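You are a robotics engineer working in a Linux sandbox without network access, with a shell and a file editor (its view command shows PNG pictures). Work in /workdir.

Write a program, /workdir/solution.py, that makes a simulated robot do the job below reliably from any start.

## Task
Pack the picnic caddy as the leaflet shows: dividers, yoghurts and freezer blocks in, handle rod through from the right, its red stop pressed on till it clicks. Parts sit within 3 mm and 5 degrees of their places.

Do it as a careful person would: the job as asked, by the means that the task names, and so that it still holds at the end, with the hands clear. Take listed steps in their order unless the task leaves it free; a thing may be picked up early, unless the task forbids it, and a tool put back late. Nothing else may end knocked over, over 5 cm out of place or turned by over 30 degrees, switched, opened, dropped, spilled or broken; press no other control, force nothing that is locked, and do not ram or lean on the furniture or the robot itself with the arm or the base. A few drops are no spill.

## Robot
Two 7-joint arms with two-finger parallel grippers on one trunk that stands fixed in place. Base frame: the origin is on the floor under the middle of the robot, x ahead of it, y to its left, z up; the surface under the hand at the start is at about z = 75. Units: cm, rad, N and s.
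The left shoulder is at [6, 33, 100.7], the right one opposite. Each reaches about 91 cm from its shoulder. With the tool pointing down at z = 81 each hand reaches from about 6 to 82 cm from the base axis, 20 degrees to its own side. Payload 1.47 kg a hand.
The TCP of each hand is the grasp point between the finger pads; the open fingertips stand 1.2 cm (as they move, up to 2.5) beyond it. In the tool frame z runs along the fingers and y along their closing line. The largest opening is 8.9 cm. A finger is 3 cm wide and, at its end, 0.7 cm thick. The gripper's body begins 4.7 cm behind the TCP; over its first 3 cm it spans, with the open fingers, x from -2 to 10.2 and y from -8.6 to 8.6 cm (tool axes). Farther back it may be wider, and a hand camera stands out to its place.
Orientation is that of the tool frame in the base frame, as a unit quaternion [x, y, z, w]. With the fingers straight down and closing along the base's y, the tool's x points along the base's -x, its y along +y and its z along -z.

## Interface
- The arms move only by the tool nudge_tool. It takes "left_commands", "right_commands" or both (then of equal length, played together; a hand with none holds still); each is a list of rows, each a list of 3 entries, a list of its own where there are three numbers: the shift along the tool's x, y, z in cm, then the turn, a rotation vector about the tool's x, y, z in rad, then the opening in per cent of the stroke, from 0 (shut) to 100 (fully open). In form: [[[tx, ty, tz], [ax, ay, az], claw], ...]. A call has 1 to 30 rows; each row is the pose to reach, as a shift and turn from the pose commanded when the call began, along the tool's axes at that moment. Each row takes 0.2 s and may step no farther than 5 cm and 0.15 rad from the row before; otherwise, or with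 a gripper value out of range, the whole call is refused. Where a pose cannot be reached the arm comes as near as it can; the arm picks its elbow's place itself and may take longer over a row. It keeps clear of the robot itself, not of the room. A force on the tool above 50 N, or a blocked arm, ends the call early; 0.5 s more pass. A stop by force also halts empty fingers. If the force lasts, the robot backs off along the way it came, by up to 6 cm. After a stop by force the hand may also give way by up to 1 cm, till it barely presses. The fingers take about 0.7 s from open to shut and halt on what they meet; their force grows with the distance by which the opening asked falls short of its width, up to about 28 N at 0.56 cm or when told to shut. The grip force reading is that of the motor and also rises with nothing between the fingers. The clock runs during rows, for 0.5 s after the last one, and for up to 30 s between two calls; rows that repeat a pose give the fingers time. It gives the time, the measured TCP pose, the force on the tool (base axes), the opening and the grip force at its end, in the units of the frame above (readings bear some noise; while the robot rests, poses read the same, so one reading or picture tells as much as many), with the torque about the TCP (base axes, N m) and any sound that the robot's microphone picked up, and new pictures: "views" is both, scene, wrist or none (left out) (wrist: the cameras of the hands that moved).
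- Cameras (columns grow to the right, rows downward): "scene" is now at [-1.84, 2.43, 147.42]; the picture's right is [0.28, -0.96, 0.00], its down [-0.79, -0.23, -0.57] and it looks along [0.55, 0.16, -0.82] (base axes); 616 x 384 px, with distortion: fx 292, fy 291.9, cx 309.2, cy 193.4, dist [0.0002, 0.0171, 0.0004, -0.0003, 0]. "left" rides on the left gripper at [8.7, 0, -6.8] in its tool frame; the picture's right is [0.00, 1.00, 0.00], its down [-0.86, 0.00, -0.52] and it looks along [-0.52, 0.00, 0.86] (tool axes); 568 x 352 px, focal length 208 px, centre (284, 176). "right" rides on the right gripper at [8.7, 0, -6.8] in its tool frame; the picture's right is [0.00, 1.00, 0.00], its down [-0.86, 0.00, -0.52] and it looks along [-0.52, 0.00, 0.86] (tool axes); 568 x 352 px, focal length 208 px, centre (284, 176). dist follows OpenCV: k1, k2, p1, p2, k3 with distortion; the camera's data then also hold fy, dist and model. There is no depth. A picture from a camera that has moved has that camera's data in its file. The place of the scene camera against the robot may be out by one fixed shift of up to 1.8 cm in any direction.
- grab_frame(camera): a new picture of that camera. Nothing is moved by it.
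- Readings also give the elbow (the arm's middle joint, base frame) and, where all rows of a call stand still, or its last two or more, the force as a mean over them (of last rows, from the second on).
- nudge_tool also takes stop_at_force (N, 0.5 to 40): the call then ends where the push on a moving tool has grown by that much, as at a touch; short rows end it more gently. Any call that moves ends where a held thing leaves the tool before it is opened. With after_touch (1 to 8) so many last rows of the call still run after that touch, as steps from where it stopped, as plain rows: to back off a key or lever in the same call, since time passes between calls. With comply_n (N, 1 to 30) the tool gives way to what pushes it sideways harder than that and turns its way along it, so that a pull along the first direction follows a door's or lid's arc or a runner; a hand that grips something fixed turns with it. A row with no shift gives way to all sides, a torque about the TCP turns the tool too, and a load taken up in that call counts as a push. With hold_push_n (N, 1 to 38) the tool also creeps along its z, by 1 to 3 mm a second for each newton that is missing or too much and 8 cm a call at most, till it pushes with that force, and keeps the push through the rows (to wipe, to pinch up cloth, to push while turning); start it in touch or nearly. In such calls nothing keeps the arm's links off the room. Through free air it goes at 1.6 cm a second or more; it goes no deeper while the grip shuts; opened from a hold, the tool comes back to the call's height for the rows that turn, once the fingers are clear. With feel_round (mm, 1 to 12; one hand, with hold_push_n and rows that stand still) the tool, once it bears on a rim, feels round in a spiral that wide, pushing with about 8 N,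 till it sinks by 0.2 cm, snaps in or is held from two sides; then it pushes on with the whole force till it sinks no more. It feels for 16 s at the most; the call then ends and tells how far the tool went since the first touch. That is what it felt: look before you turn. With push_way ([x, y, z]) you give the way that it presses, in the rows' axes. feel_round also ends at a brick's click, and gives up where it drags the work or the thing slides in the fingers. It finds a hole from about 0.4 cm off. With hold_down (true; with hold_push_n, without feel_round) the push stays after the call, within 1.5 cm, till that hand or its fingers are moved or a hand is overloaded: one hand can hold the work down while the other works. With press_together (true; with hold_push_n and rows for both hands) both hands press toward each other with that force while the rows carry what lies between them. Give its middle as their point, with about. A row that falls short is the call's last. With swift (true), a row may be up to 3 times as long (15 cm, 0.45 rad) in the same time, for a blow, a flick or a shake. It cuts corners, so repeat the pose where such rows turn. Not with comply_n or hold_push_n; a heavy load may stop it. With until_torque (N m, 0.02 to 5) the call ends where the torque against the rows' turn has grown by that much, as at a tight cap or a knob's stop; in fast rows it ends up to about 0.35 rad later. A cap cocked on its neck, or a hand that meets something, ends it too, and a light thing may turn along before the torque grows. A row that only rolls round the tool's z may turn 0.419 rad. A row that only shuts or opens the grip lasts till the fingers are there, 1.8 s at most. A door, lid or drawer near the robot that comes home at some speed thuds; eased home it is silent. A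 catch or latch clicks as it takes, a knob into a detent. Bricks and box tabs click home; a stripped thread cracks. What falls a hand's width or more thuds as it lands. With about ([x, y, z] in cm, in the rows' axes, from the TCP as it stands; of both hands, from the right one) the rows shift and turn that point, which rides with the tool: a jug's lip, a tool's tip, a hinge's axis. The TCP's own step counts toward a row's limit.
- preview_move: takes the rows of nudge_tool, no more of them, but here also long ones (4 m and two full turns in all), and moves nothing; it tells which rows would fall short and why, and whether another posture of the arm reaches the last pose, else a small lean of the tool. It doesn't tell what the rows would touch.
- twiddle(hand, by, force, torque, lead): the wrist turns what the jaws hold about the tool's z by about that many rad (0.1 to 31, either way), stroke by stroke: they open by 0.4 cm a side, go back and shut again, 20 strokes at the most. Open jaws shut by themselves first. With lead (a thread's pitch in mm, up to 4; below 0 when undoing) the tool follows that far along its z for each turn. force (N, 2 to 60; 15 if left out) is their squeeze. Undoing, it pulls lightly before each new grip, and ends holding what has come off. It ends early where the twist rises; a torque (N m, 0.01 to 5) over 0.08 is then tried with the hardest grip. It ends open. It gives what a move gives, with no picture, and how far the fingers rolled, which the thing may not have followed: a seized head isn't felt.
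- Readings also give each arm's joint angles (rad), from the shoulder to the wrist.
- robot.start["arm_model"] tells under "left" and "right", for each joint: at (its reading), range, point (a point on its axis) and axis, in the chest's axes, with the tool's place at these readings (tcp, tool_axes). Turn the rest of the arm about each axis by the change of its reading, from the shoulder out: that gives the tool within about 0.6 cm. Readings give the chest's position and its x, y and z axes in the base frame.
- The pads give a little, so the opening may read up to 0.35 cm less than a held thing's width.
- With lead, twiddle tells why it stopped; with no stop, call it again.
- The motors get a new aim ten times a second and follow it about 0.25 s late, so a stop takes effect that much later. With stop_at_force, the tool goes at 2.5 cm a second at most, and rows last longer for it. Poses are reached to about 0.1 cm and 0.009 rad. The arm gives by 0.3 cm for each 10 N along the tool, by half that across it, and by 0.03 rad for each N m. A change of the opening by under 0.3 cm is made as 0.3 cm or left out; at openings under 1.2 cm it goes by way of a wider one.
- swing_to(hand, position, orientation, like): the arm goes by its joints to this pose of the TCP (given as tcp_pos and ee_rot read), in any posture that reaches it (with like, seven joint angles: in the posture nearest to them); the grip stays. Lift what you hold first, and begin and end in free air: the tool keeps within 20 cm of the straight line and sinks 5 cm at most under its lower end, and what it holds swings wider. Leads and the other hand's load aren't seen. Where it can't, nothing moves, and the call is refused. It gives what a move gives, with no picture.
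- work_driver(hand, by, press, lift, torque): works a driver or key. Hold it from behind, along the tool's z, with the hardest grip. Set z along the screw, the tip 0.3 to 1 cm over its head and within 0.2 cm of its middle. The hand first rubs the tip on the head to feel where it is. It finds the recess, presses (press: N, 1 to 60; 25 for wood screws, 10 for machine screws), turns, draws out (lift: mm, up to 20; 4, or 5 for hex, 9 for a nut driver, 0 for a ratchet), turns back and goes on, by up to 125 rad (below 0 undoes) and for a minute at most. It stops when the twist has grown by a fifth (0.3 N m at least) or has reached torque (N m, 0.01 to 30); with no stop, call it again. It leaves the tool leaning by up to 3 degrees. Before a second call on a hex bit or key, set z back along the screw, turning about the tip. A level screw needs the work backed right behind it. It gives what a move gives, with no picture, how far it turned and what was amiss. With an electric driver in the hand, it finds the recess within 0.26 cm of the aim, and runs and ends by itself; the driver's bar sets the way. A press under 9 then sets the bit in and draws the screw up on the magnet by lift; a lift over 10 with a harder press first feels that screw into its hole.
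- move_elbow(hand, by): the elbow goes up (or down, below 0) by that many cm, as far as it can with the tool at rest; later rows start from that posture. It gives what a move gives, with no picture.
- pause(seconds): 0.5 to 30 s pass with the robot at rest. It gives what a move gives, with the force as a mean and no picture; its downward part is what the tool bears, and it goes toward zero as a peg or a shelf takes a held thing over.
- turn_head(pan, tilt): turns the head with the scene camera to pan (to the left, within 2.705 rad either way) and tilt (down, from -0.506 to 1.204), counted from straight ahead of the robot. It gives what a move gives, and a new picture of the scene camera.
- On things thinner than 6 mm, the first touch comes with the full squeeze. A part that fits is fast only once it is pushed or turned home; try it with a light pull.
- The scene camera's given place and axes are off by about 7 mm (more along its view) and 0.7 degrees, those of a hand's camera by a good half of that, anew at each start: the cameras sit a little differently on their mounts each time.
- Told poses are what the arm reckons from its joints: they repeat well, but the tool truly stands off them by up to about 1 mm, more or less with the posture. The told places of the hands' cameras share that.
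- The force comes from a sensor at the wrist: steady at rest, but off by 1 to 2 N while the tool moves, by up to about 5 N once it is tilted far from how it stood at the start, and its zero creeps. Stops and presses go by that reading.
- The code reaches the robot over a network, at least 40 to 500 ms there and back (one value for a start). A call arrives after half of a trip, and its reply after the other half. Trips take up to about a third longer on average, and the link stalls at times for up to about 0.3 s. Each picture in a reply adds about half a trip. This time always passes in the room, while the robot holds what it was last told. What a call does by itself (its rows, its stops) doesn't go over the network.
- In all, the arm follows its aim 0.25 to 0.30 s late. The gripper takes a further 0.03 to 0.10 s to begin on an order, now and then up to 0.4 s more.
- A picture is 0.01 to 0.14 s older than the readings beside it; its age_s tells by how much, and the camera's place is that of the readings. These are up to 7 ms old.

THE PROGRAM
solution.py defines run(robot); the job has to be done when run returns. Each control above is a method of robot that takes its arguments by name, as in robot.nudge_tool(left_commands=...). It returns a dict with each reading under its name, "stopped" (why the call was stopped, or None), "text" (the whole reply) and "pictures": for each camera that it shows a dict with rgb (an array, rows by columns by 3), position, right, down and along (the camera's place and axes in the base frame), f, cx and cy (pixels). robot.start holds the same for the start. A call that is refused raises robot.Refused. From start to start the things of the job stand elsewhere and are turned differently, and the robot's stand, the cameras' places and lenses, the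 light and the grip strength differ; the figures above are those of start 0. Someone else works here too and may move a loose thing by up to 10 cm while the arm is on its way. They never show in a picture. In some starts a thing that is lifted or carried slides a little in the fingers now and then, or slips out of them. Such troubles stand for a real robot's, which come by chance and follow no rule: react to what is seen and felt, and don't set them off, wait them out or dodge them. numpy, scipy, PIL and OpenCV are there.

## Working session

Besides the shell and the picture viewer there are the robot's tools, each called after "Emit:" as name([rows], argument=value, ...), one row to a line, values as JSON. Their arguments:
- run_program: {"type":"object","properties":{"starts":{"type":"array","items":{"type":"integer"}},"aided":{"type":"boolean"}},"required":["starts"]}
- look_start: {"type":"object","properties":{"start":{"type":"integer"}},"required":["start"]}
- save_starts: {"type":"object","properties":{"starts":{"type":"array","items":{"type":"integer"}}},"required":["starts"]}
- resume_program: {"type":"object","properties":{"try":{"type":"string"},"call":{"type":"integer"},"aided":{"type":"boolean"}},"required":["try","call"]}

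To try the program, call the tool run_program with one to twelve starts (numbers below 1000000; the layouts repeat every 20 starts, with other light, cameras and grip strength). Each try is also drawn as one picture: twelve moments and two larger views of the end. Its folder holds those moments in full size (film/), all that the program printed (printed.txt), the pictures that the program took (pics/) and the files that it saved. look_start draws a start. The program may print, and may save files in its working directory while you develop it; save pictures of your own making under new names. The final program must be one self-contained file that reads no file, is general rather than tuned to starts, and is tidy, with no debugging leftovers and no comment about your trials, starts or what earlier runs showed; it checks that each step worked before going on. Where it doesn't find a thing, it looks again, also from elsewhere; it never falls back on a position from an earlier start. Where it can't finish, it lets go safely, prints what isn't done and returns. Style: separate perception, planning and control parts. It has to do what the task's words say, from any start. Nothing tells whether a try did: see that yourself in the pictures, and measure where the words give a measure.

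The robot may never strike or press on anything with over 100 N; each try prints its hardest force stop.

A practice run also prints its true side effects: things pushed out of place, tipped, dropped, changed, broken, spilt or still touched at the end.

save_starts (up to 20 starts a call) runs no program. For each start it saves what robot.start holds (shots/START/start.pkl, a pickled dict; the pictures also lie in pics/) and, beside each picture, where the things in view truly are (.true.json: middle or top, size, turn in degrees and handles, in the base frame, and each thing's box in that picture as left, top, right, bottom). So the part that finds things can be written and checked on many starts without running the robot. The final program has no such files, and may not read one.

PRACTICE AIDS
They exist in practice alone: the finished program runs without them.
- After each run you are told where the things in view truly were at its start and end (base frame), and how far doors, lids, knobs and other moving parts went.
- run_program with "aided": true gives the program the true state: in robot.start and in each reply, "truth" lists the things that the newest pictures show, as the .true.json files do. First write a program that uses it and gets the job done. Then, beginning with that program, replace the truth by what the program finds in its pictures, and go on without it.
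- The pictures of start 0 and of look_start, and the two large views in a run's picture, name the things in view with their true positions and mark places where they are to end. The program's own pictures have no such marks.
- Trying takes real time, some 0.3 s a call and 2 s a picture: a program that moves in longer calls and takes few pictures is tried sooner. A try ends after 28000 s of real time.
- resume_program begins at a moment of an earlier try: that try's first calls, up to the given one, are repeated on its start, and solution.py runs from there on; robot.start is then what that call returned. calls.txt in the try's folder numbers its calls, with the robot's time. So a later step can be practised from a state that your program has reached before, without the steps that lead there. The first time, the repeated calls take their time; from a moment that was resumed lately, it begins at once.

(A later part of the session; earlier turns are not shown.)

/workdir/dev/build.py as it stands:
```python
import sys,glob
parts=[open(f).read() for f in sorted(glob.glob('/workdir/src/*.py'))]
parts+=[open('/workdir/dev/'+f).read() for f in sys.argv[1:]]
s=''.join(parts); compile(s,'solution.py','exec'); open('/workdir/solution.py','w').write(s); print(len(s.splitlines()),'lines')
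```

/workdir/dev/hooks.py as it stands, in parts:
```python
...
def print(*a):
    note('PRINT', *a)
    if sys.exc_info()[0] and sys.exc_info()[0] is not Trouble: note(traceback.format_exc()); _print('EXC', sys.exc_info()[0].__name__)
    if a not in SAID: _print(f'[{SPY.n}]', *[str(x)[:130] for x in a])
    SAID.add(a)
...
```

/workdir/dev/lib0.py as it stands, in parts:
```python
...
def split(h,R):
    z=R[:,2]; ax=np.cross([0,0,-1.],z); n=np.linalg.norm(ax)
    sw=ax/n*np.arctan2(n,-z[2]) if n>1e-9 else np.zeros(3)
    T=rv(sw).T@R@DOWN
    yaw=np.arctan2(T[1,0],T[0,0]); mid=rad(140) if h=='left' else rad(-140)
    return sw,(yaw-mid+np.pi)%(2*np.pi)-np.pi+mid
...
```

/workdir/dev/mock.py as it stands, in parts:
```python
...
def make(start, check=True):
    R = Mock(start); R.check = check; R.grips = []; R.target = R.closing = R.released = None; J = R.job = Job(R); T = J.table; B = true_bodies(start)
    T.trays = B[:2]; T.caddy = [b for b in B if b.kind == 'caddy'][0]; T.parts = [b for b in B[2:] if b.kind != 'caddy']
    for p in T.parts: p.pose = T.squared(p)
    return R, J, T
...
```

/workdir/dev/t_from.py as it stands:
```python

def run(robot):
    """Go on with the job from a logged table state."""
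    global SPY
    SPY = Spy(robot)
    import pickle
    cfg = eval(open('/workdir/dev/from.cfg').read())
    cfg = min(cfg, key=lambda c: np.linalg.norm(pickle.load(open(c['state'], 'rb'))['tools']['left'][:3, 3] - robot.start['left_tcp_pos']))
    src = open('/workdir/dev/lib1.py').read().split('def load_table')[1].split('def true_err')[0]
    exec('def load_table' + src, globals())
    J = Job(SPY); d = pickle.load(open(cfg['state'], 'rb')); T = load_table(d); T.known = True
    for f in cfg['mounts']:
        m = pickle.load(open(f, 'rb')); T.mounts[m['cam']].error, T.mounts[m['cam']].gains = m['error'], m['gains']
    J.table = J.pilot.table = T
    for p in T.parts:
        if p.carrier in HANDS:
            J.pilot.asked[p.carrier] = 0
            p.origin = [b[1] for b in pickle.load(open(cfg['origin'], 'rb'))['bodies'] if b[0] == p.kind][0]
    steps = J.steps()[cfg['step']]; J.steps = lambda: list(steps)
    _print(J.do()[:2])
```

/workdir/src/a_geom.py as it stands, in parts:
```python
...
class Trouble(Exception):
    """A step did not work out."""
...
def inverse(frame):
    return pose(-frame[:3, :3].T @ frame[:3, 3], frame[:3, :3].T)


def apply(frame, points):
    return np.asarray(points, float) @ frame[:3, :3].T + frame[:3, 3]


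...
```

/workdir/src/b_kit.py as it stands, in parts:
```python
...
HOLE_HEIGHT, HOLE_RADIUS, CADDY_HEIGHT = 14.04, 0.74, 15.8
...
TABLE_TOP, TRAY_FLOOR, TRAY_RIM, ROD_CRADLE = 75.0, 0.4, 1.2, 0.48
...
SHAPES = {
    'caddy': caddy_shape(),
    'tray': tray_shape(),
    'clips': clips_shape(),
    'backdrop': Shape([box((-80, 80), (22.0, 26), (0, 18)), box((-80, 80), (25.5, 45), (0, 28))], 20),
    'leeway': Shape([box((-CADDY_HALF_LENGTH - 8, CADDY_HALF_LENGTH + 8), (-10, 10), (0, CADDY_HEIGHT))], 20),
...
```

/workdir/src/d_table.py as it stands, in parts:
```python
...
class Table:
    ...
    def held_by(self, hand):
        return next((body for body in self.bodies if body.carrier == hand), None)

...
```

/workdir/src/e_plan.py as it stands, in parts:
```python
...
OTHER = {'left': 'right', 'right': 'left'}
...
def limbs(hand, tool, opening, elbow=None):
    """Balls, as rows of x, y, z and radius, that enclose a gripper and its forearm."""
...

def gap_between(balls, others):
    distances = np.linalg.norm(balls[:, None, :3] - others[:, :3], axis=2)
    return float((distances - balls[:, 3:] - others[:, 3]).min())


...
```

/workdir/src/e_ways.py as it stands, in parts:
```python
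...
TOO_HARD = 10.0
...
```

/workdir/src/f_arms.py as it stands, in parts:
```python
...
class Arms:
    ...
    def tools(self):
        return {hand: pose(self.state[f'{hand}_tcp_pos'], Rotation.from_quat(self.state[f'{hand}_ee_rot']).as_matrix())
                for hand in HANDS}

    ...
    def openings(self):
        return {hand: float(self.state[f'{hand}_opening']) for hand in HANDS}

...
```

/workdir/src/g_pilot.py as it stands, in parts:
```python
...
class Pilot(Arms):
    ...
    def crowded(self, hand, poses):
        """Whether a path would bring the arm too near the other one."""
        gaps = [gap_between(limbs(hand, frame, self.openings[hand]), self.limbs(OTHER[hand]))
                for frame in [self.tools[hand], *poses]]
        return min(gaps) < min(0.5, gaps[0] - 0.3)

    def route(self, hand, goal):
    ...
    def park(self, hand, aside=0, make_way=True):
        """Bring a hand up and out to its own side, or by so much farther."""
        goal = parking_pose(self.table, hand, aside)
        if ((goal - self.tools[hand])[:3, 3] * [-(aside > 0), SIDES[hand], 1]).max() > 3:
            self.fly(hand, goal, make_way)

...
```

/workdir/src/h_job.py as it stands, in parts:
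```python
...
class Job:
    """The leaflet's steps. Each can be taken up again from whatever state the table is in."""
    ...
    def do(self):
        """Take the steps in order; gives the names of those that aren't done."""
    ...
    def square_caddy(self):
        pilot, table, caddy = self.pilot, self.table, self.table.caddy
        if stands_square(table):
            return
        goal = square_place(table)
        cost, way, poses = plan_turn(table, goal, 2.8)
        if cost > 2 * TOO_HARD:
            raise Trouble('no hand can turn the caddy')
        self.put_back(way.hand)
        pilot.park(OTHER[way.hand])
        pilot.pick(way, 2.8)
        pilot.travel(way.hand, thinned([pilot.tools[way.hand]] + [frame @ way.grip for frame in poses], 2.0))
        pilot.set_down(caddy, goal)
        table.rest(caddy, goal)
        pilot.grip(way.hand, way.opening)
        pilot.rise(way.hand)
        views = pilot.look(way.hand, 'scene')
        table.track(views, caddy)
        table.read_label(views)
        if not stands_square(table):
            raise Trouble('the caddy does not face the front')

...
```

```bash
cd /workdir; export OMP_NUM_THREADS=1 OPENBLAS_NUM_THREADS=1; cp -r src old/src_047; cat src/d_table.py | sed -n 1,140p; python - <<'E'
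exec(open('/workdir/dev/lib1.py').read())
for k,s in SHAPES.items(): print(k, len(s.skeleton))
E
```

```text
# ======================================================================================
# Perception: the state of the table
# ======================================================================================

REACHABLE = ((22, -70), (72, 70))
TABLE_FRONT = 13
HELD = spreads(0.15, 0.1, 0.15, 0.6, 1.5, 0.6)
SEATED = spreads(0.04, 0.04, 0.02, 0.2, 0.2, 0.3)


def label_score(views, frame, bodies):
    """How much the front wall of a caddy at this pose looks like the label; 0.2 where it isn't seen."""
    points = apply(frame, box(np.linspace(-3.5, 3.5, 8), (-CADDY_HALF_WIDTH - 0.1,), np.linspace(2.3, 3.8, 4)))
    total, weight = 0.2 * 0.05, 0.05
    for view in views:
        pixels, inside = view.project(points)
        toward = view.camera[:3, 3] - points
        area = np.maximum(0, unit(toward) @ -frame[:3, 1] - 0.15) * 30 ** 2 / (toward ** 2).sum(1)
        area *= inside & ~hidden(view, points, bodies)
        total += np.mean(area * sample(view.likeness('label'), pixels[None])[0])
        weight += np.mean(area)
    return total / weight


def aim_roughly(view, bodies):
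    """Turn a camera on its mount till known bodies fall on their colours."""
    slides = np.stack(np.meshgrid(*[np.arange(-24, 25)] * 2), -1).reshape(-1, 1, 2)
    pixels = {body: view.project(apply(body.at(), filling(body.shape, 100)))[0] for body in bodies}
    scores = sum(sample(view.likeness(body.kind), pixels[body] + slides).mean(1) for body in bodies)
    across, down = slides[scores.argmax(), 0] / view.focal
    view.mount.error = view.mount.error @ pose(matrix=rotation((down, -across, 0)))


def misfit(kind, frame, place):
    """How far a pose is off a part's place, in units of the 3 mm and 5 degrees that are allowed."""
    offset = inverse(place) @ frame
    angle = angle_between(offset[:3, 2], Z)
    if 'divider' in kind or kind == 'freezer block':
        angle = np.hypot(angle, wrap(yaw_of(offset), 180 if 'divider' in kind else 90))
    return float(max(np.linalg.norm(offset[:3, 3]) / 0.3, angle / 5))


def slide(body, before):
    """How far either end of a body lies from where it was with another pose."""
    ends = [body.shape.low * Z, body.shape.high * Z]
    return float(np.abs(apply(before, ends) - apply(body.pose, ends)).max())


def in_grooves(kind, frame):
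    """The place of a divider that stands so near to it that it has to be in those grooves; else None."""
    return next((place for other, place in DIVIDERS
                 if other == kind and misfit(kind, frame, place) < 3 and abs(frame[2, 3] - place[2, 3]) < 0.3), None)


def play(body):
    """How far a body may be from where it is thought to be."""
    if body.carrier in HANDS:
        return HELD
    return SEATED if body.carrier and in_grooves(body.kind, body.pose) is not None else RESTING


class Table:
    """What the pictures have shown of the two trays, the caddy and the parts."""

    def __init__(self):
        self.mounts = {hand: Mount(spreads(0.4, 0.4, 0.5, 0.6, 0.6, 0.6)) for hand in HANDS}
        self.mounts['scene'] = Mount(spreads(1.2, 1.2, 1.2, 0.8, 0.8, 0.8))
        self.trays, self.caddy, self.parts = [], None, []
        self.known, self.clues, self.failed_grips = False, [], []

    @property
    def bodies(self):
        return [*self.trays, *filter(None, [self.caddy]), *self.parts]

    @property
    def frame(self):
        """On the table midway between the trays, with x toward the right one and y to the back."""
        left, right = (tray.pose[:3, 3] for tray in self.trays)
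        return flat(*(left + right)[:2] / 2, TABLE_TOP, np.degrees(np.arctan2(*(right - left)[1::-1])))

    @property
    def half_gap(self):
        return gap(*(tray.pose for tray in self.trays))[0] / 2 - SHAPES['tray'].high[0]

    def area(self, beyond, front, back):
        """Corners of the area that reaches so far beyond the trays' inner edges, and around their middles."""
        half = self.half_gap + beyond
        corners = apply(self.frame, box((-half, half), (-front, back), (0,)))[:, :2]
        return corners.min(0), corners.max(0)

    def obstacles(self, *apart_from):
        """The resting bodies, and the room kept for the leaflet and whatever else stands at the back."""
        fixtures = [Body('backdrop', self.frame), Body('clips', self.trays[0].pose)]
        return [body for body in self.bodies if body not in apart_from and not holder(body)] + fixtures

    def of_kind(self, kind):
        return [part for part in self.parts if part.kind == kind]

    def missing(self):
        return [kind for kind, count in COUNTS.items() if len(self.of_kind(kind)) < count]

    def packed(self):
        return [part for part in self.parts if part.carrier is self.caddy]

    def held_by(self, hand):
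        return next((body for body in self.bodies if body.carrier == hand), None)

    def seated(self, kind, place, limit):
        """The part of a kind that sits at a place in the caddy, within a limit of misfit."""
        return next((part for part in self.of_kind(kind)
                     if part.carrier is self.caddy and misfit(kind, part.pose, place) < limit), None)

    def spare(self, kind):
        """The parts of a kind that are neither held nor in one of their places."""
        placed = [self.seated(kind, place, 1 if 'divider' in kind else 4) for other, place in PLACES if other == kind]
        return [part for part in self.of_kind(kind) if part not in placed and not holder(part)]

    def rest(self, part, frame):
        """Note that a body rests at a pose in the base frame; in the caddy it moves with that."""
        if part is self.caddy:
            part.pose, part.carrier = flat(*frame[:2, 3], TABLE_TOP, yaw_of(frame)), None
            return
        local = inverse(self.caddy.pose) @ frame
        reach = CADDY_HALF_LENGTH + ROD_END * (local[2, 3] > 12)
        inside = (np.abs(local[:2, 3]) < [reach, CADDY_HALF_WIDTH]).all()
        place = in_grooves(part.kind, local)
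        part.pose, part.carrier = (local if place is None else place, self.caddy) if inside else (frame, None)

    def forget(self, part, tools):
        self.parts.remove(part)
        self.clues.append(part.at(tools)[:3, 3])

    def sketch(self, views):
        """Roughly place the trays, and the caddy between them."""
        frames = [frame for _, frame in candidates(Evidence('tray', views, []), REACHABLE, 6)]
        frames = frames[:1] + [frame for frame in frames if gap(frame, frames[0])[0] > 40][:1]
        if len(frames) < 2:
            raise Trouble('the two trays were not found')
caddy 1288
tray 492
clips 368
backdrop 68
leeway 24
short divider 284
long divider 524
freezer block 394
grape yoghurt 302
orange yoghurt 303
rod 462
stop 171
```

```bash
cd /workdir; cat dev/mock.py; cat dev/allmock.sh; cut -c1-240 runs/047_start2001/notes.txt | grep -v "   !" | head -70
```

```text
# kinematic mock with perfect perception: checks planning, crowding, reach and clearances
exec(open('/workdir/dev/lib1.py').read())
import traceback
class Mock:
    class Refused(Exception): pass
    def __init__(s, start):
        s.start = dict(pickle.load(open(f'/workdir/shots/{start}/start.pkl', 'rb'))); s.st = s.start; s.n = 0; s.width = {}; s.worst = {}; s.step = ''
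    def low(s, key, v):
        if v < s.worst.get(key, (9e9,))[0]: s.worst[key] = (round(v, 2), s.step)
    def nudge_tool(s, **kw):
        s.n += 1; st = dict(s.st); P = s.job.pilot; T = s.job.table
        for h in HANDS:
            rows = kw.get(h + '_commands')
            if not rows: continue
            assert len(rows) <= 30
            o = P.tools[h]; last = np.eye(4)
            for t, r, c in rows:
                f = pose(t, rotation(r)); d, a = gap(last, f); last = f
                assert d <= 5.001 and a <= 8.6, ('row', d, a)
                s.low('gap', gap_between(limbs(h, o @ f, P.openings[h]), P.limbs(OTHER[h]))); s.low('-strain', -strain(h, o @ f))
                if s.check and np.linalg.norm((o @ f - P.tools[OTHER[h]])[:3, 3]) < 25: s.low('hands', separation(gripper_shape(round(P.openings[h], 1)), gripper_shape(round(P.openings[OTHER[h]], 1)), inverse(P.tools[OTHER[h]]) @ o @ f, 1.5))
                if s.check: s.low('room', clearance(gripper_shape(round(P.openings[h], 1)), o @ f, [b for b in T.obstacles() if b is not s.target and b is not s.released and not (b.kind in ('rod', 'stop') and b.carrier)]))
            f = o @ last; _, e, roll = posture(h, f); w = c / 100 * FULL_OPENING
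            if w > s.width.get(h, 0): s.width[h] = 0
            st.update({h + '_tcp_pos': f[:3, 3], h + '_ee_rot': Rotation.from_matrix(f[:3, :3]).as_quat(), h + '_elbow': e, h + '_opening': max(w, s.width.get(h, 0)), h + '_joint angles': [0] * 6 + [np.radians(roll)]})
        st['stopped'] = None; s.st = st
        if len(kw) == 2 and 'left_commands' in kw and 'right_commands' in kw: s.press = getattr(s, 'press', 0) + 1; st['heard'] = 'snap' if s.press == 9 else None
        return st
    def move_elbow(s, hand, by): s.st = dict(s.st, **{hand + '_elbow': posture(hand, s.job.pilot.tools[hand])[1]}); return s.st
Pilot.look = lambda s, *c: []
Table.confirm = lambda s, v, *b: []
Table.review = lambda s, v, **k: None
Table.sketch = lambda s, v: None
Table.calibrate = lambda s, *v: setattr(s, 'known', True)
Table.read_label = lambda s, v: None
_close = Pilot.close_on
def close_on(s, way, out): s.robot.target = way.part; s.robot.closing = way; s.robot.grips.append(f'{way.part.kind[0]}{way.hand[0].upper()}' + (f'/{angle_between(way.grip[:3, 2], -Z):.0f}' if way.part.kind in dict(ITEMS) and way.grip[2, 2] > -.99 else '') + f'*{(inverse(s.table.frame) @ way.part.at(s.tools))[1, 3]:.0f}' * (floor_under(way.part.at(s.tools), s.table.trays) == 75)); _close(s, way, out); s.robot.closing = None
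Pilot.close_on = close_on
_grip = Pilot.grip
def grip(s, hand, opening):
    if s.robot.closing: s.robot.width[hand] = width(s.robot.closing.part.kind, s.robot.closing.grip)
    return _grip(s, hand, opening)
Pilot.grip = grip
_let = Pilot.let_go
def let_go(s, part, *a): s.robot.released = part; _let(s, part, *a)
Pilot.let_go = let_go
def feel(s, hand, goal, force, step=0.15):
    short = {(4, 0.12): 1.0, (5, 0.17): 0.4, (6, 0.12): 1.4, (2.5, 0.1): 0.8}.get((force, step), 0)
    if short: goal = moved(goal, short * unit((s.tools[hand] - goal)[:3, 3]))
    s.follow(hand, line(s.tools[hand], goal, max(step, 0.5))); return bool(short)
Pilot.feel = feel
_att = Job.attempt
def attempt(s, name, step): s.pilot.robot.step = name; return _att(s, name, step)
Job.attempt = attempt
def make(start, check=True):
    R = Mock(start); R.check = check; R.grips = []; R.target = R.closing = R.released = None; J = R.job = Job(R); T = J.table; B = true_bodies(start)
    T.trays = B[:2]; T.caddy = [b for b in B if b.kind == 'caddy'][0]; T.parts = [b for b in B[2:] if b.kind != 'caddy']
    for p in T.parts: p.pose = T.squared(p)
    return R, J, T
if __name__ == '__main__':
    for start in map(int, sys.argv[1:]):
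        R, J, T = make(start); t0 = time.time()
        try: undone = J.do()
        except Exception: undone = traceback.format_exc()[-250:]
        print(start, 'calls', R.n, undone[:1] if isinstance(undone, list) else undone, *[f'{k} {v[0]:.2f} {v[1][-6:]},' for k, v in R.worst.items()], round(time.time() - t0), *R.grips, flush=True)
export OMP_NUM_THREADS=1 OPENBLAS_NUM_THREADS=1
cd /workdir; python dev/mock.py 0 1 2 3 4 5 6 7 8 9 > /tmp/mock_a.txt 2>&1 & python dev/mock.py 10 11 12 13 14 15 16 17 18 19 > /tmp/mock_b.txt 2>&1; wait; cat /tmp/mock_a.txt /tmp/mock_b.txt
0 0 STEP put in the short divider
0 0   plan short divider 10.77 left [45.25 53.5  77.22] tool z [ 0.71 -0.   -0.71] grip [3.9  2.19 0.  ] yaw -90 open 5.8 4.4s
0 0   plan short divider 10.77 left [45.25 53.5  77.22] tool z [ 0.71 -0.   -0.71] grip [3.9  2.19 0.  ] yaw -90 open 5.8 4.4s
0 0   plan long divider 3.77 left [47.7  49.74 77.89] tool z [-0.01 -0.77 -0.64] grip [12.11 -0.    2.3 ] yaw -91 open 2.2 0.8s
4 336   see l | long divider s0.51 d0.00/0.0 err[ 0.5  -0.26  0.09] tilt 4
4 336 PRINT put in the short divider: the long divider is not where it was
4 336 RECOVER
9 340   see s+l+r | caddy s0.98 d0.02/0.1 err[-0.02 -0.01  0.09] tilt 0
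9 340 FORGET long divider [47.7  49.74 77.89]
9 340 FORGET short divider [45.25 53.5  77.22]
9 340   see s+l+r | rod s0.61 d0.34/0.2 err[ 0.04 -0.05  0.  ] tilt 90 | stop s0.97 d0.35/0.0 err[-0.1  -0.09 -0.04] tilt 0
17 358   see l+l+l+l | caddy s0.94 d0.11/0.1 err[ 0.01 -0.11  0.07] tilt 0
17 358   see l+l+l+l | rod s0.94 d0.06/0.9 err[ 0.01 -0.01  0.02] tilt 90 | stop s0.95 d0.07/0.0 err[-0.03 -0.06 -0.04] tilt 0
17 358   plan short divider 25.16 left [44.94 53.69 77.3 ] tool z [ 0.07  0.01 -1.  ] grip [-3.9   0.7   0.51] yaw -89 open 5.88 7.3s
17 358   plan short divider 25.16 left [44.94 53.69 77.3 ] tool z [ 0.07  0.01 -1.  ] grip [-3.9   0.7   0.51] yaw -89 open 5.88 7.3s
17 358   plan long divider 3.65 left [47.27 50.01 77.82] tool z [-0.01 -0.77 -0.64] grip [12.11  0.    2.3 ] yaw -89 open 2.2 0.8s
22 393   see l | long divider s0.83 d0.21/0.1 err[-0.11 -0.09  0.02] tilt 4
24 397   feel left 7 False short [-0.05 -0.03  0.02] [0.4 0.2 0. ]
25 398   grip left long divider asked 0 got 0.5 26.3
30 414   feel left 5 False short [-0.09  0.11 -0.1 ] [ 0.1  0.4 -0.8]
31 417   feel left 4 True short [0.01 0.04 0.93] [ 0.7 -0.1  0.5]
31 417   foot lo l 0.117 -0.075 tcp 0.075 0.009
33 420 PRINT put in the short divider: the long divider was in the way and has been set aside
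33 420 RECOVER
37 422   see s+l+r | caddy s0.96 d0.13/0.1 err[-0.02  0.01  0.07] tilt 0
37 422 FORGET short divider [44.94 53.69 77.3 ]
37 422   see s+l+r | orange yoghurt s1.00 d0.05/0.0 err[ 0.03 -0.07  0.03] tilt 0 | grape yoghurt s0.90 d0.20/0.0 err[ 0.13 -0.2  -0.02] tilt 0 | long divider s0.91 d1.23/0.7 err[-0.13 -0.09  0.03] tilt 0
45 441   see l+l+l+l | caddy s0.98 d0.15/0.1 err[ 0.03 -0.13  0.06] tilt 0
45 441   see l+l+l+l | rod s0.96 d0.01/0.0 err[ 0.   -0.    0.02] tilt 90 | stop s0.97 d0.03/0.0 err[-0.02 -0.1  -0.04] tilt 0
45 441   rest short divider  [45.33 53.58 76.72] [0.93 0.09 0.36] 0.98
45 441   plan short divider 3.99 left [45.33 53.58 76.72] tool z [ 0.16  0.02 -0.99] grip [-3.9   1.66  0.35] yaw -85 open 6.5 2.7s
45 441   plan short divider 3.99 left [45.33 53.58 76.72] tool z [ 0.16  0.02 -0.99] grip [-3.9   1.66  0.35] yaw -85 open 6.5 2.7s
50 464   see l | short divider s0.99 d0.06/0.1 err[-0.    0.    0.19] tilt 69
52 467   feel left 7 False short [0.05 0.   0.  ] [ 0.6  0.8 -0.4]
53 469   grip left short divider asked 0 got 4.75 27.7
54 470   handover 1.67 [-0.41 -0.55  0.73] [ 0.61 -0.    1.68] [-0.41  0.   -0.91] 0.5s
63 492   see l+r | short divider@l s0.97 d0.11/0.7 err[-0.01  0.02  0.05] tilt 42
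65 497   feel right 7 False short [-0.07  0.02  0.06] [0.1 0.1 0.1]
66 498   grip right short divider asked 0 got 0.5 25.9
76 523   see l+r | caddy s0.96 d0.18/0.1 err[-0.05  0.03  0.07] tilt 0 | short divider@r s0.91 d0.06/0.6 err[-0.02  0.01  0.07] tilt 0
77 527   feel right 6 False short [ 0.01  0.05 -0.01] [-0.2 -0.1 -0.4]
79 527   see l+r | caddy s0.98 d0.01/0.1 err[-0.06  0.03  0.07] tilt 0 | short divider@r s0.96 d0.01/0.2 err[-0.04  0.01  0.04] tilt 0
82 528   see l+r | caddy s0.98 d0.01/0.0 err[-0.05  0.03  0.08] tilt 0 | short divider@r s0.92 d0.04/0.2 err[-0.05 -0.05  0.09] tilt 0
83 532   feel right 3 True short [-0.01  0.    0.42] [-0.3  0.2 -0.4]
86 533   see l+r | caddy s0.98 d0.01/0.0 err[-0.05  0.03  0.08] tilt 0 | short divider@r s0.95 d0.01/0.0 err[-0.13 -0.04  0.02] tilt 0
89 534   see l+r | caddy s0.98 d0.01/0.0 err[-0.06  0.02  0.08] tilt 0 | short divider@r s0.93 d0.02/0.1 err[-0.14 -0.01  0.09] tilt 1
92 536   see l+r | caddy s0.98 d0.01/0.0 err[-0.05  0.02  0.08] tilt 0 | short divider@r s0.91 d0.07/0.2 err[-0.1  -0.04  0.03] tilt 0
93 539   feel right 3 True short [ 0.02 -0.01  0.55] [ 0.1 -0.7  0. ]
96 540   see l+r | caddy s0.98 d0.01/0.0 err[-0.05  0.02  0.08] tilt 0 | short divider@r s0.92 d0.09/0.1 err[-0.16  0.04  0.07] tilt 0
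99 542   see l+r | caddy s0.99 d0.02/0.0 err[-0.06  0.04  0.08] tilt 0 | short divider@r s0.92 d0.00/0.1 err[-0.12  0.04  0.05] tilt 0
100 545   feel right 3 True short [-0.07  0.04  0.46] [-0.5  0.  -0.5]
103 546   see l+r | caddy s0.97 d0.01/0.0 err[-0.06  0.03  0.07] tilt 0 | short divider@r s0.92 d0.03/0.0 err[-0.14 -0.01  0.07] tilt 0
106 547   see l+r | caddy s0.99 d0.01/0.0 err[-0.06  0.03  0.08] tilt 0 | short divider@r s0.95 d0.03/0.1 err[-0.13 -0.01  0.09] tilt 1
109 549   see l+r | caddy s0.98 d0.01/0.0 err[-0.05  0.02  0.07] tilt 0 | short divider@r s0.93 d0.02/0.1 err[-0.13 -0.02  0.07] tilt 0
110 552   feel right 3 True short [0.01 0.   0.56] [-0.1  0.5  0.5]
113 553   see l+r | caddy s0.98 d0.02/0.0 err[-0.06  0.03  0.08] tilt 0 | short divider@r s0.92 d0.06/0.1 err[-0.13  0.02  0.03] tilt 0
116 554   see l+r | caddy s0.98 d0.01/0.0 err[-0.06  0.03  0.07] tilt 0 | short divider@r s0.93 d0.03/0.1 err[-0.13  0.01  0.02] tilt 0
119 556   see l+r | caddy s0.98 d0.01/0.0 err[-0.05  0.04  0.07] tilt 0 | short divider@r s0.95 d0.02/0.1 err[-0.11 -0.    0.01] tilt 1
120 559   feel right 3 False short [ 0.   -0.01  0.06] [ 0.   0.  -0.2]
121 565   feel right 5 True short [-0.04  0.    0.46] [0.4 0.1 0.4]
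121 565   rest short divider in caddy [5.68 0.   3.1 ] [0. 0. 1.] 0.95
125 568   see l+r | caddy s0.97 d0.07/0.1 err[-0.05 -0.03  0.08] tilt 0 | short divider s0.94 d0.00/0.0 err[-0.02  0.01  0.03] tilt 0
125 568 STEP put in the long divider
125 568   plan long divider 0.0 left [33.87 18.21 77.43] tool z [-0.03 -0.   -1.  ] grip [-2.84  0.    1.81] yaw -90 open 2.2 0.0s
131 587   see l | long divider s0.99 d0.08/0.1 err[-0.11 -0.02  0.03] tilt 0
133 590   feel left 7 False short [ 0.06  0.06 -0.04] [ 0.1  0.  -0.2]
134 592   grip left long divider asked 0 got 0.47 26.8
141 607   see l+r | caddy s0.99 d0.05/0.1 err[-0.01 -0.05  0.08] tilt 0 | long divider@l s0.97 d0.07/0.4 err[-0.03 -0.02  0.06] tilt 0
142 613   feel left 6 False short [-0.06 -0.01 -0.03] [ 0.5  0.  -0.1]
144 613   see l+r | caddy s0.98 d0.02/0.1 err[-0.03 -0.07  0.08] tilt 0 | long divider@l s0.93 d0.06/0.2 err[ 0.03 -0.05  0.06] tilt 0
```

```bash
cd /workdir; export OMP_NUM_THREADS=1 OPENBLAS_NUM_THREADS=1; cat > dev/k25.py <<'E'
exec(open('/workdir/dev/mock.py').read().split("if __name__")[0])
_take = Job.take
def take(s, cost, way, what, lift=2.5):
    if 'divider' in what or what == 'stop': print(' ', what[:5], way.hand[0], (inverse(s.table.caddy.pose) @ s.pilot.tools[OTHER[way.hand]])[:3, 3].round(0), end='')
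    return _take(s, cost, way, what, lift)
Job.take = take
_steps = Job.steps
Job.steps = lambda s: _steps(s)[:6]
for start in map(int, sys.argv[1:]):
    R, J, T = make(start, False); print(start, end=''); J.do(); print(flush=True)
E
python dev/k25.py 0 1 2 3 4 5 6 7 8 9 > /tmp/a.txt & python dev/k25.py 10 11 12 13 14 15 16 17 18 19 > /tmp/b.txt; wait; cat /tmp/a.txt /tmp/b.txt; grep -n "CADDY_HALF" src/b_kit.py | head -3; cat /tmp/mock_a.txt /tmp/mock_b.txt | cut -c1-200
```

```text
0  short l [53. -5. 29.]  short l [ 8. -9. 24.]  short l [ 12. -12.  24.]  long  l [ 18. -12.  24.]
1  short l [ 55. -10.  29.]  short l [  6. -12.  24.]  short l [ 12. -12.  24.]  long  l [ 18. -12.  24.]
2  short l [ 44. -14.  29.]  short l [  6. -12.  24.]  short l [ 12. -12.  24.]  long  l [19. -9. 24.]
3  short l [53. -6. 29.]  short l [  6. -12.  24.]  short l [ 12. -12.  24.]  long  l [ 18. -12.  24.]
4  short l [ 55. -11.  29.]  short l [  6. -12.  24.]  short l [15. -4. 24.]  long  l [ 18. -12.  24.]
5  short l [39. -6. 29.]  short l [  6. -12.  24.]  short l [ 12. -12.  24.]  long  l [19. -9. 24.]
6  short l [41. -9. 29.]  short l [  6. -12.  24.]  short l [13. -9. 24.]  long  l [ 15. -14.  24.]
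7  short l [47. -8. 29.]  short l [  6. -12.  24.]  short l [ 12. -12.  24.]  long  l [ 18. -12.  24.]
8  short l [46. -4. 29.]  short l [  6. -12.  24.]  short l [ 12. -12.  24.]  long  l [ 18. -12.  24.]
9  short l [ 54. -14.  29.]  short l [10. -4. 24.]  short l [ 12. -12.  24.]  long  l [ 18. -12.  24.]
10  short l [40. -6. 29.]  short l [  6. -12.  24.]  short l [ 12. -12.  24.]  long  l [19. -9. 24.]
11  short l [62. -5. 29.]  short l [ 8. -9. 24.]  short l [14. -9. 24.]  long  l [ 18. -12.  24.]
12  short l [44. -8. 29.]  short l [  6. -12.  24.]  short l [ 12. -12.  24.]  long  l [ 18. -12.  24.]
13  short l [41. -5. 29.]  short l [  6. -12.  24.]  short l [ 12. -12.  24.]  long  l [ 18. -12.  24.]
14  short l [42.  0. 29.]  short l [  3. -13.  24.]  short l [ 12. -12.  24.]  long  l [21. -4. 24.]
15  short l [ 46. -10.  29.]  short l [10. -4. 24.]  short l [ 12. -12.  24.]  long  l [ 18. -12.  24.]
16  short l [50.  2. 29.]  short l [ 8. -9. 24.]  short l [  9. -13.  24.]  long  l [ 14. -13.  24.]
17  short l [41. -6. 29.]  short l [  6. -12.  24.]  short l [ 12. -12.  24.]  long  l [ 18. -12.  24.]
18  short l [50. -4. 29.]  short l [  6. -12.  24.]  short l [ 12. -12.  24.]  long  l [ 18. -12.  24.]
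19  short l [41. -7. 29.]  short l [  6. -12.  24.]  short l [ 12. -12.  24.]  long  l [ 18. -12.  24.]
8:CADDY_HALF_LENGTH, CADDY_HALF_WIDTH = 12.14, 6.24
20:    half, wide, slot = CADDY_HALF_LENGTH, CADDY_HALF_WIDTH, GROOVE_WIDTH / 2
73:    'leeway': Shape([box((-CADDY_HALF_LENGTH - 8, CADDY_HALF_LENGTH + 8), (-10, 10), (0, CADDY_HEIGHT))], 20),
0 calls 308 [] gap 1.73  block, -strain -1.35 he kit, room -0.05 top on, hands 1.50 ivider, 31 cL*6 sL sL sL lL fL fR gL gL gR oL oL oR rL rR*2 rL*6 sL
1 calls 293 [] gap 0.93  block, -strain -1.54 he kit, room -0.05 top on, hands 1.50 ivider, 29 sL sL sL lL fL fR gL gL gL oL oL oR rL rR*4 rL*8 sL
2 calls 287 [] gap 0.97 oghurt, -strain -1.05 oghurt, room -0.05 top on, hands 0.73 oghurt, 62 sL sL sL lL fR/24 fR gL gR/12 gR/12 oL oL/12 oR rL rR*3 rL*7 sL
3 calls 303 [] gap 2.12  block, -strain -1.25 he kit, room -0.05 top on, hands 1.50 ivider, 29 cL*9 sL sL sL lL fL fR gL gL gR oL oL oR rL rR*1 rL*5 sL
4 calls 306 [] gap 0.79 ivider, -strain -0.92 oghurt, room -0.05 top on, hands 0.31 ivider, 44 cL*5 sL sL sL lL fL/12 fR/12 gL gL gL/24 oL oL oL rL rR*1 rL*5 sL
5 calls 291 [] gap 1.23 he rod, -strain -1.12 he kit, room -0.05 top on, hands 0.61 he rod, 40 sL sL sL lL fR fR gL gR gR oL oR oR rL rR*6 rL*10 sL
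6 calls 299 [] gap 2.80 he rod, -strain -1.50 he kit, room -0.05 top on, hands 1.50 ivider, 28 cL*13 sL sL sL lL fR fR gR gR gR oR oR oR rL rR*5 rL*9 sL
7 calls 293 [] gap 1.23 he rod, -strain -0.90  block, room -0.05 top on, hands 0.61 he rod, 52 sL sL sL lL fR/24 fR gL gL/12 gL/24 oL oL oR rL rR*6 rL*10 sL
8 calls 301 [] gap 2.71 he rod, -strain -0.88 he kit, room -0.05 top on, hands 1.50 ivider, 29 cL*6 sL sL sL lL fR fR gL gR gR oL oR oR rL rR*2 rL*6 sL
9 calls 290 [] gap 1.49  block, -strain -1.20 he kit, room -0.05 top on, hands 1.50 ivider, 26 sL sL sL lL fL fR gL gL gL oL oL oL rL rR*6 rL*10 sL
10 calls 301 [] gap 1.75 he rod, -strain -1.52 he kit, room -0.05 top on, hands 1.05 he rod, 29 cL*6 sL sL sL lL fR fR gR gR gR oR oR oR rL rR*2 rL*6 sL
11 calls 299 [] gap 1.86  block, -strain -1.28 he kit, room -0.05 top on, hands 1.50 ivider, 28 cL*9 sL sL sL lL fL fL gL gL gL oL oL oL rL rR*1 rL*5 sL
12 calls 299 [] gap 0.55 oghurt, -strain -1.08 he kit, room -0.05 top on, hands 0.61 he rod, 28 cL*12 sL sL sL lL fR fR gL gR gR oL oR oR rL rR*4 rL*8 sL
13 calls 293 [] gap 1.71 ivider, -strain -0.78 he kit, room -0.05 top on, hands 1.50 ivider, 27 sL sL sL lL fR fR gL gR gR oL oR oR rL rR*5 rL*9 sL
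14 calls 282 [] gap 0.79 ivider, -strain -1.12 he kit, room -0.05 top on, hands 0.31 ivider, 44 sL sL sL lL fR fR gL gR gR oL oL oL rR rL*7 sL
15 calls 292 [] gap 1.23 he rod, -strain -1.26 he kit, room -0.05 top on, hands 0.61 he rod, 52 sL sL sL lL fR/24 fR gL gR/12 gR/12 oL oL oR rL rR*1 rL*5 sL
16 calls 299 [] gap 2.27 he rod, -strain -1.01 he kit, room -0.05 top on, hands 1.50 ivider, 47 cL*8 sL sL sL lL fR fR gL gR gR oL oL oL rL rR*1 rL*5 sL
17 calls 306 [] gap 0.97 oghurt, -strain -1.10 he kit, room -0.05 top on, hands 0.61 he rod, 30 cL*10 sL sL sL lL fR fR gL gR gR oL oR oR rL rR*2 rL*6 sL
18 calls 310 [] gap 1.70 ivider, -strain -1.26 he kit, room -0.05 top on, hands 1.50 ivider, 29 cL*7 sL sL sL lL fL/12 fR gL gL gR oL oL oR rL rR*-0 rL*4 sL
19 calls 305 [] gap 1.23 he rod, -strain -1.11 he kit, room -0.05 top on, hands 0.61 he rod, 27 cL*7 sL sL sL lL fR fR gL gR gR oL oR oR rL rR*3 rL*7 sL
```

```bash
cd /workdir; export OMP_NUM_THREADS=1 OPENBLAS_NUM_THREADS=1; python - <<'E'
import sys; sys.path.insert(0,'dev'); from ed import F
with F('src/g_pilot.py') as f:
    f.sub('''        """Whether a path would bring the arm too near the other one."""
        gaps = [gap_between(limbs(hand, frame, self.openings[hand]), self.limbs(OTHER[hand]))
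                for frame in [self.tools[hand], *poses]]
        return min(gaps) < min(0.5, gaps[0] - 0.3)
''','''        """Whether a path would bring the arm, or what it holds, too near the other arm."""
        part, others, frames = self.table.held_by(hand), self.limbs(OTHER[hand]), [self.tools[hand], *poses]
        series = [[gap_between(limbs(hand, frame, self.openings[hand]), others) for frame in frames]]
        if part:
            series.append([gap_between(as_balls(apply(frame @ part.pose, part.shape.skeleton)), others)
                           for frame in frames])
        return any(min(gaps) < min(0.5, gaps[0] - 0.3) for gaps in series)
''')
with F('src/e_plan.py') as f:
    f.sub('''def gap_between(balls, others):''','''def as_balls(points):
    return np.c_[points, np.zeros(len(points))]


def gap_between(balls, others):''')
with F('src/h_job.py') as f:
    f.sub('''        if cost > 2 * TOO_HARD:
            raise Trouble(f'there is no way to take the {what}')
        if 'divider' not in what and what != 'stop':
            self.pilot.park(OTHER[way.hand])
''','''        """Pick a part up; the other hand is parked first, unless it is already up there to watch it go in."""
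        if cost > 2 * TOO_HARD:
            raise Trouble(f'there is no way to take the {what}')
        watched = 'divider' in what or what == 'stop'
        if not watched or self.pilot.tools[OTHER[way.hand]][2, 3] < TABLE_TOP + CADDY_HEIGHT + 3:
            self.pilot.park(OTHER[way.hand])
''')
E
cp /tmp/mock_a.txt /tmp/old_a.txt; cp /tmp/mock_b.txt /tmp/old_b.txt; timeout 570 bash dev/allmock.sh | cut -c1-200
```

```text
0 calls 308 [] gap 1.73  block, -strain -1.35 he kit, room -0.05 top on, hands 1.50 ivider, 29 cL*6 sL sL sL lL fL fR gL gL gR oL oL oR rL rR*2 rL*6 sL
1 calls 293 [] gap 0.93  block, -strain -1.54 he kit, room -0.05 top on, hands 1.50 ivider, 28 sL sL sL lL fL fR gL gL gL oL oL oR rL rR*4 rL*8 sL
2 calls 287 [] gap 0.97 oghurt, -strain -1.05 oghurt, room -0.05 top on, hands 0.73 oghurt, 61 sL sL sL lL fR/24 fR gL gR/12 gR/12 oL oL/12 oR rL rR*3 rL*7 sL
3 calls 303 [] gap 2.12  block, -strain -1.25 he kit, room -0.05 top on, hands 1.50 ivider, 28 cL*9 sL sL sL lL fL fR gL gL gR oL oL oR rL rR*1 rL*5 sL
4 calls 306 [] gap 0.79 ivider, -strain -0.92 oghurt, room -0.05 top on, hands 0.31 ivider, 42 cL*5 sL sL sL lL fL/12 fR/12 gL gL gL/24 oL oL oL rL rR*1 rL*5 sL
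5 calls 291 [] gap 1.23 he rod, -strain -1.12 he kit, room -0.05 top on, hands 0.61 he rod, 39 sL sL sL lL fR fR gL gR gR oL oR oR rL rR*6 rL*10 sL
6 calls 299 [] gap 2.80 he rod, -strain -1.50 he kit, room -0.05 top on, hands 1.50 ivider, 27 cL*13 sL sL sL lL fR fR gR gR gR oR oR oR rL rR*5 rL*9 sL
7 calls 293 [] gap 1.23 he rod, -strain -0.90  block, room -0.05 top on, hands 0.61 he rod, 48 sL sL sL lL fR/24 fR gL gL/12 gL/24 oL oL oR rL rR*6 rL*10 sL
8 calls 301 [] gap 2.71 he rod, -strain -0.88 he kit, room -0.05 top on, hands 1.50 ivider, 27 cL*6 sL sL sL lL fR fR gL gR gR oL oR oR rL rR*2 rL*6 sL
9 calls 290 [] gap 1.49  block, -strain -1.20 he kit, room -0.05 top on, hands 1.50 ivider, 26 sL sL sL lL fL fR gL gL gL oL oL oL rL rR*6 rL*10 sL
10 calls 301 [] gap 1.75 he rod, -strain -1.52 he kit, room -0.05 top on, hands 1.05 he rod, 28 cL*6 sL sL sL lL fR fR gR gR gR oR oR oR rL rR*2 rL*6 sL
11 calls 299 [] gap 1.86  block, -strain -1.28 he kit, room -0.05 top on, hands 1.50 ivider, 27 cL*9 sL sL sL lL fL fL gL gL gL oL oL oL rL rR*1 rL*5 sL
12 calls 299 [] gap 0.55 oghurt, -strain -1.08 he kit, room -0.05 top on, hands 0.61 he rod, 27 cL*12 sL sL sL lL fR fR gL gR gR oL oR oR rL rR*4 rL*8 sL
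13 calls 293 [] gap 1.71 ivider, -strain -0.78 he kit, room -0.05 top on, hands 1.50 ivider, 27 sL sL sL lL fR fR gL gR gR oL oR oR rL rR*5 rL*9 sL
14 calls 282 [] gap 0.79 ivider, -strain -1.12 he kit, room -0.05 top on, hands 0.31 ivider, 43 sL sL sL lL fR fR gL gR gR oL oL oL rR rL*7 sL
15 calls 292 [] gap 1.23 he rod, -strain -1.26 he kit, room -0.05 top on, hands 0.61 he rod, 50 sL sL sL lL fR/24 fR gL gR/12 gR/12 oL oL oR rL rR*1 rL*5 sL
16 calls 299 [] gap 2.27 he rod, -strain -1.01 he kit, room -0.05 top on, hands 1.50 ivider, 45 cL*8 sL sL sL lL fR fR gL gR gR oL oL oL rL rR*1 rL*5 sL
17 calls 306 [] gap 0.97 oghurt, -strain -1.10 he kit, room -0.05 top on, hands 0.61 he rod, 28 cL*10 sL sL sL lL fR fR gL gR gR oL oR oR rL rR*2 rL*6 sL
18 calls 310 [] gap 1.70 ivider, -strain -1.26 he kit, room -0.05 top on, hands 1.50 ivider, 28 cL*7 sL sL sL lL fL/12 fR gL gL gR oL oL oR rL rR*-0 rL*4 sL
19 calls 305 [] gap 1.23 he rod, -strain -1.11 he kit, room -0.05 top on, hands 0.61 he rod, 25 cL*7 sL sL sL lL fR fR gL gR gR oL oR oR rL rR*3 rL*7 sL
```

```bash
cd /workdir; sed -i 's/step=slice(4,6))\]/step=slice(4,None))]/' dev/from.cfg; cat dev/from.cfg; python dev/build.py hooks.py t_from.py
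```

```text
[dict(state='/workdir/runs/046_start2001/v0147.pkl', mounts=['/workdir/runs/046_start2001/v0%d.pkl' % n for n in (146, 147, 157)], step=slice(4,6)),
 dict(state='/workdir/runs/046_start2005/v0140.pkl', mounts=['/workdir/runs/046_start2005/v0%d.pkl' % n for n in (139, 140, 149)], step=slice(4,None))]
2697 lines
```

Emit:
resume_program(try="046_start2005", call=140, aided=true)

```text
start 2005: the program ran to its end; ended at 1243 s after 426 calls; force stops 0; side effects: none; picture: runs/049_start2005/film.png
truly, at the start (base frame, cm): wooden picnic caddy middle [49.0, 0.0, 82.8], turned -95.0 degrees; short divider middle [41.8, 38.0, 77.8], turned -90.0 degrees; short divider middle [41.8, 23.2, 77.8], turned -90.0 degrees; short divider middle [36.8, 38.0, 77.8], turned -90.0 degrees; long divider middle [46.6, 30.6, 77.8], turned -90.0 degrees; handle rod middle [31.4, 30.6, 77.0], turned -74.0 degrees; sealed grape yoghurt middle [42.4, -18.9, 80.3], turned -88.0 degrees; sealed grape yoghurt middle [42.7, -26.5, 80.3], turned -88.0 degrees; sealed grape yoghurt middle [43.0, -34.1, 80.3], turned -88.0 degrees; blue freezer block middle [43.3, -41.7, 80.2], turned -88.0 degrees; sealed orange yoghurt middle [33.2, -19.2, 80.3], turned -88.0 degrees; sealed orange yoghurt middle [33.5, -26.8, 80.3], turned -88.0 degrees; sealed orange yoghurt middle [33.8, -34.4, 80.3], turned -88.0 degrees; blue freezer block middle [34.1, -42.0, 80.2], turned -88.0 degrees; red end stop middle [36.4, 23.2, 76.3], turned -90.0 degrees; right caddy tray middle [38.3, -30.5, 75.6], turned -88.0 degrees
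truly, at the end (base frame, cm): wooden picnic caddy middle [48.9, 0.0, 82.8], turned -96.0 degrees; short divider middle [49.5, 5.6, 78.1], turned -6.0 degrees; short divider middle [48.4, -5.7, 78.1], turned -5.0 degrees; short divider middle [48.9, 0.0, 78.1], turned -6.0 degrees; long divider middle [48.9, 0.0, 78.1], turned -96.0 degrees; handle rod middle [48.9, -0.2, 88.9], turned -7.0 degrees; sealed grape yoghurt middle [52.5, 8.1, 80.6], turned -96.0 degrees; sealed grape yoghurt middle [51.6, -3.1, 80.6], turned -99.0 degrees; sealed grape yoghurt middle [50.9, -8.8, 80.6], turned -96.0 degrees; blue freezer block middle [52.1, 2.5, 80.5], turned -95.0 degrees; sealed orange yoghurt middle [47.1, 8.8, 80.6], turned -96.0 degrees; sealed orange yoghurt middle [46.4, 3.1, 80.6], turned -97.0 degrees; sealed orange yoghurt middle [45.3, -8.2, 80.6], turned -96.0 degrees; blue freezer block middle [46.0, -2.5, 80.5], turned -95.0 degrees; red end stop middle [50.2, 13.0, 88.9], turned -6.0 degrees; right caddy tray middle [38.3, -30.5, 75.6], turned -88.0 degrees
[18] put in the short divider: the stop was in the way and has been set aside
[353] press the stop on: the stop is not where it was
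[]
```

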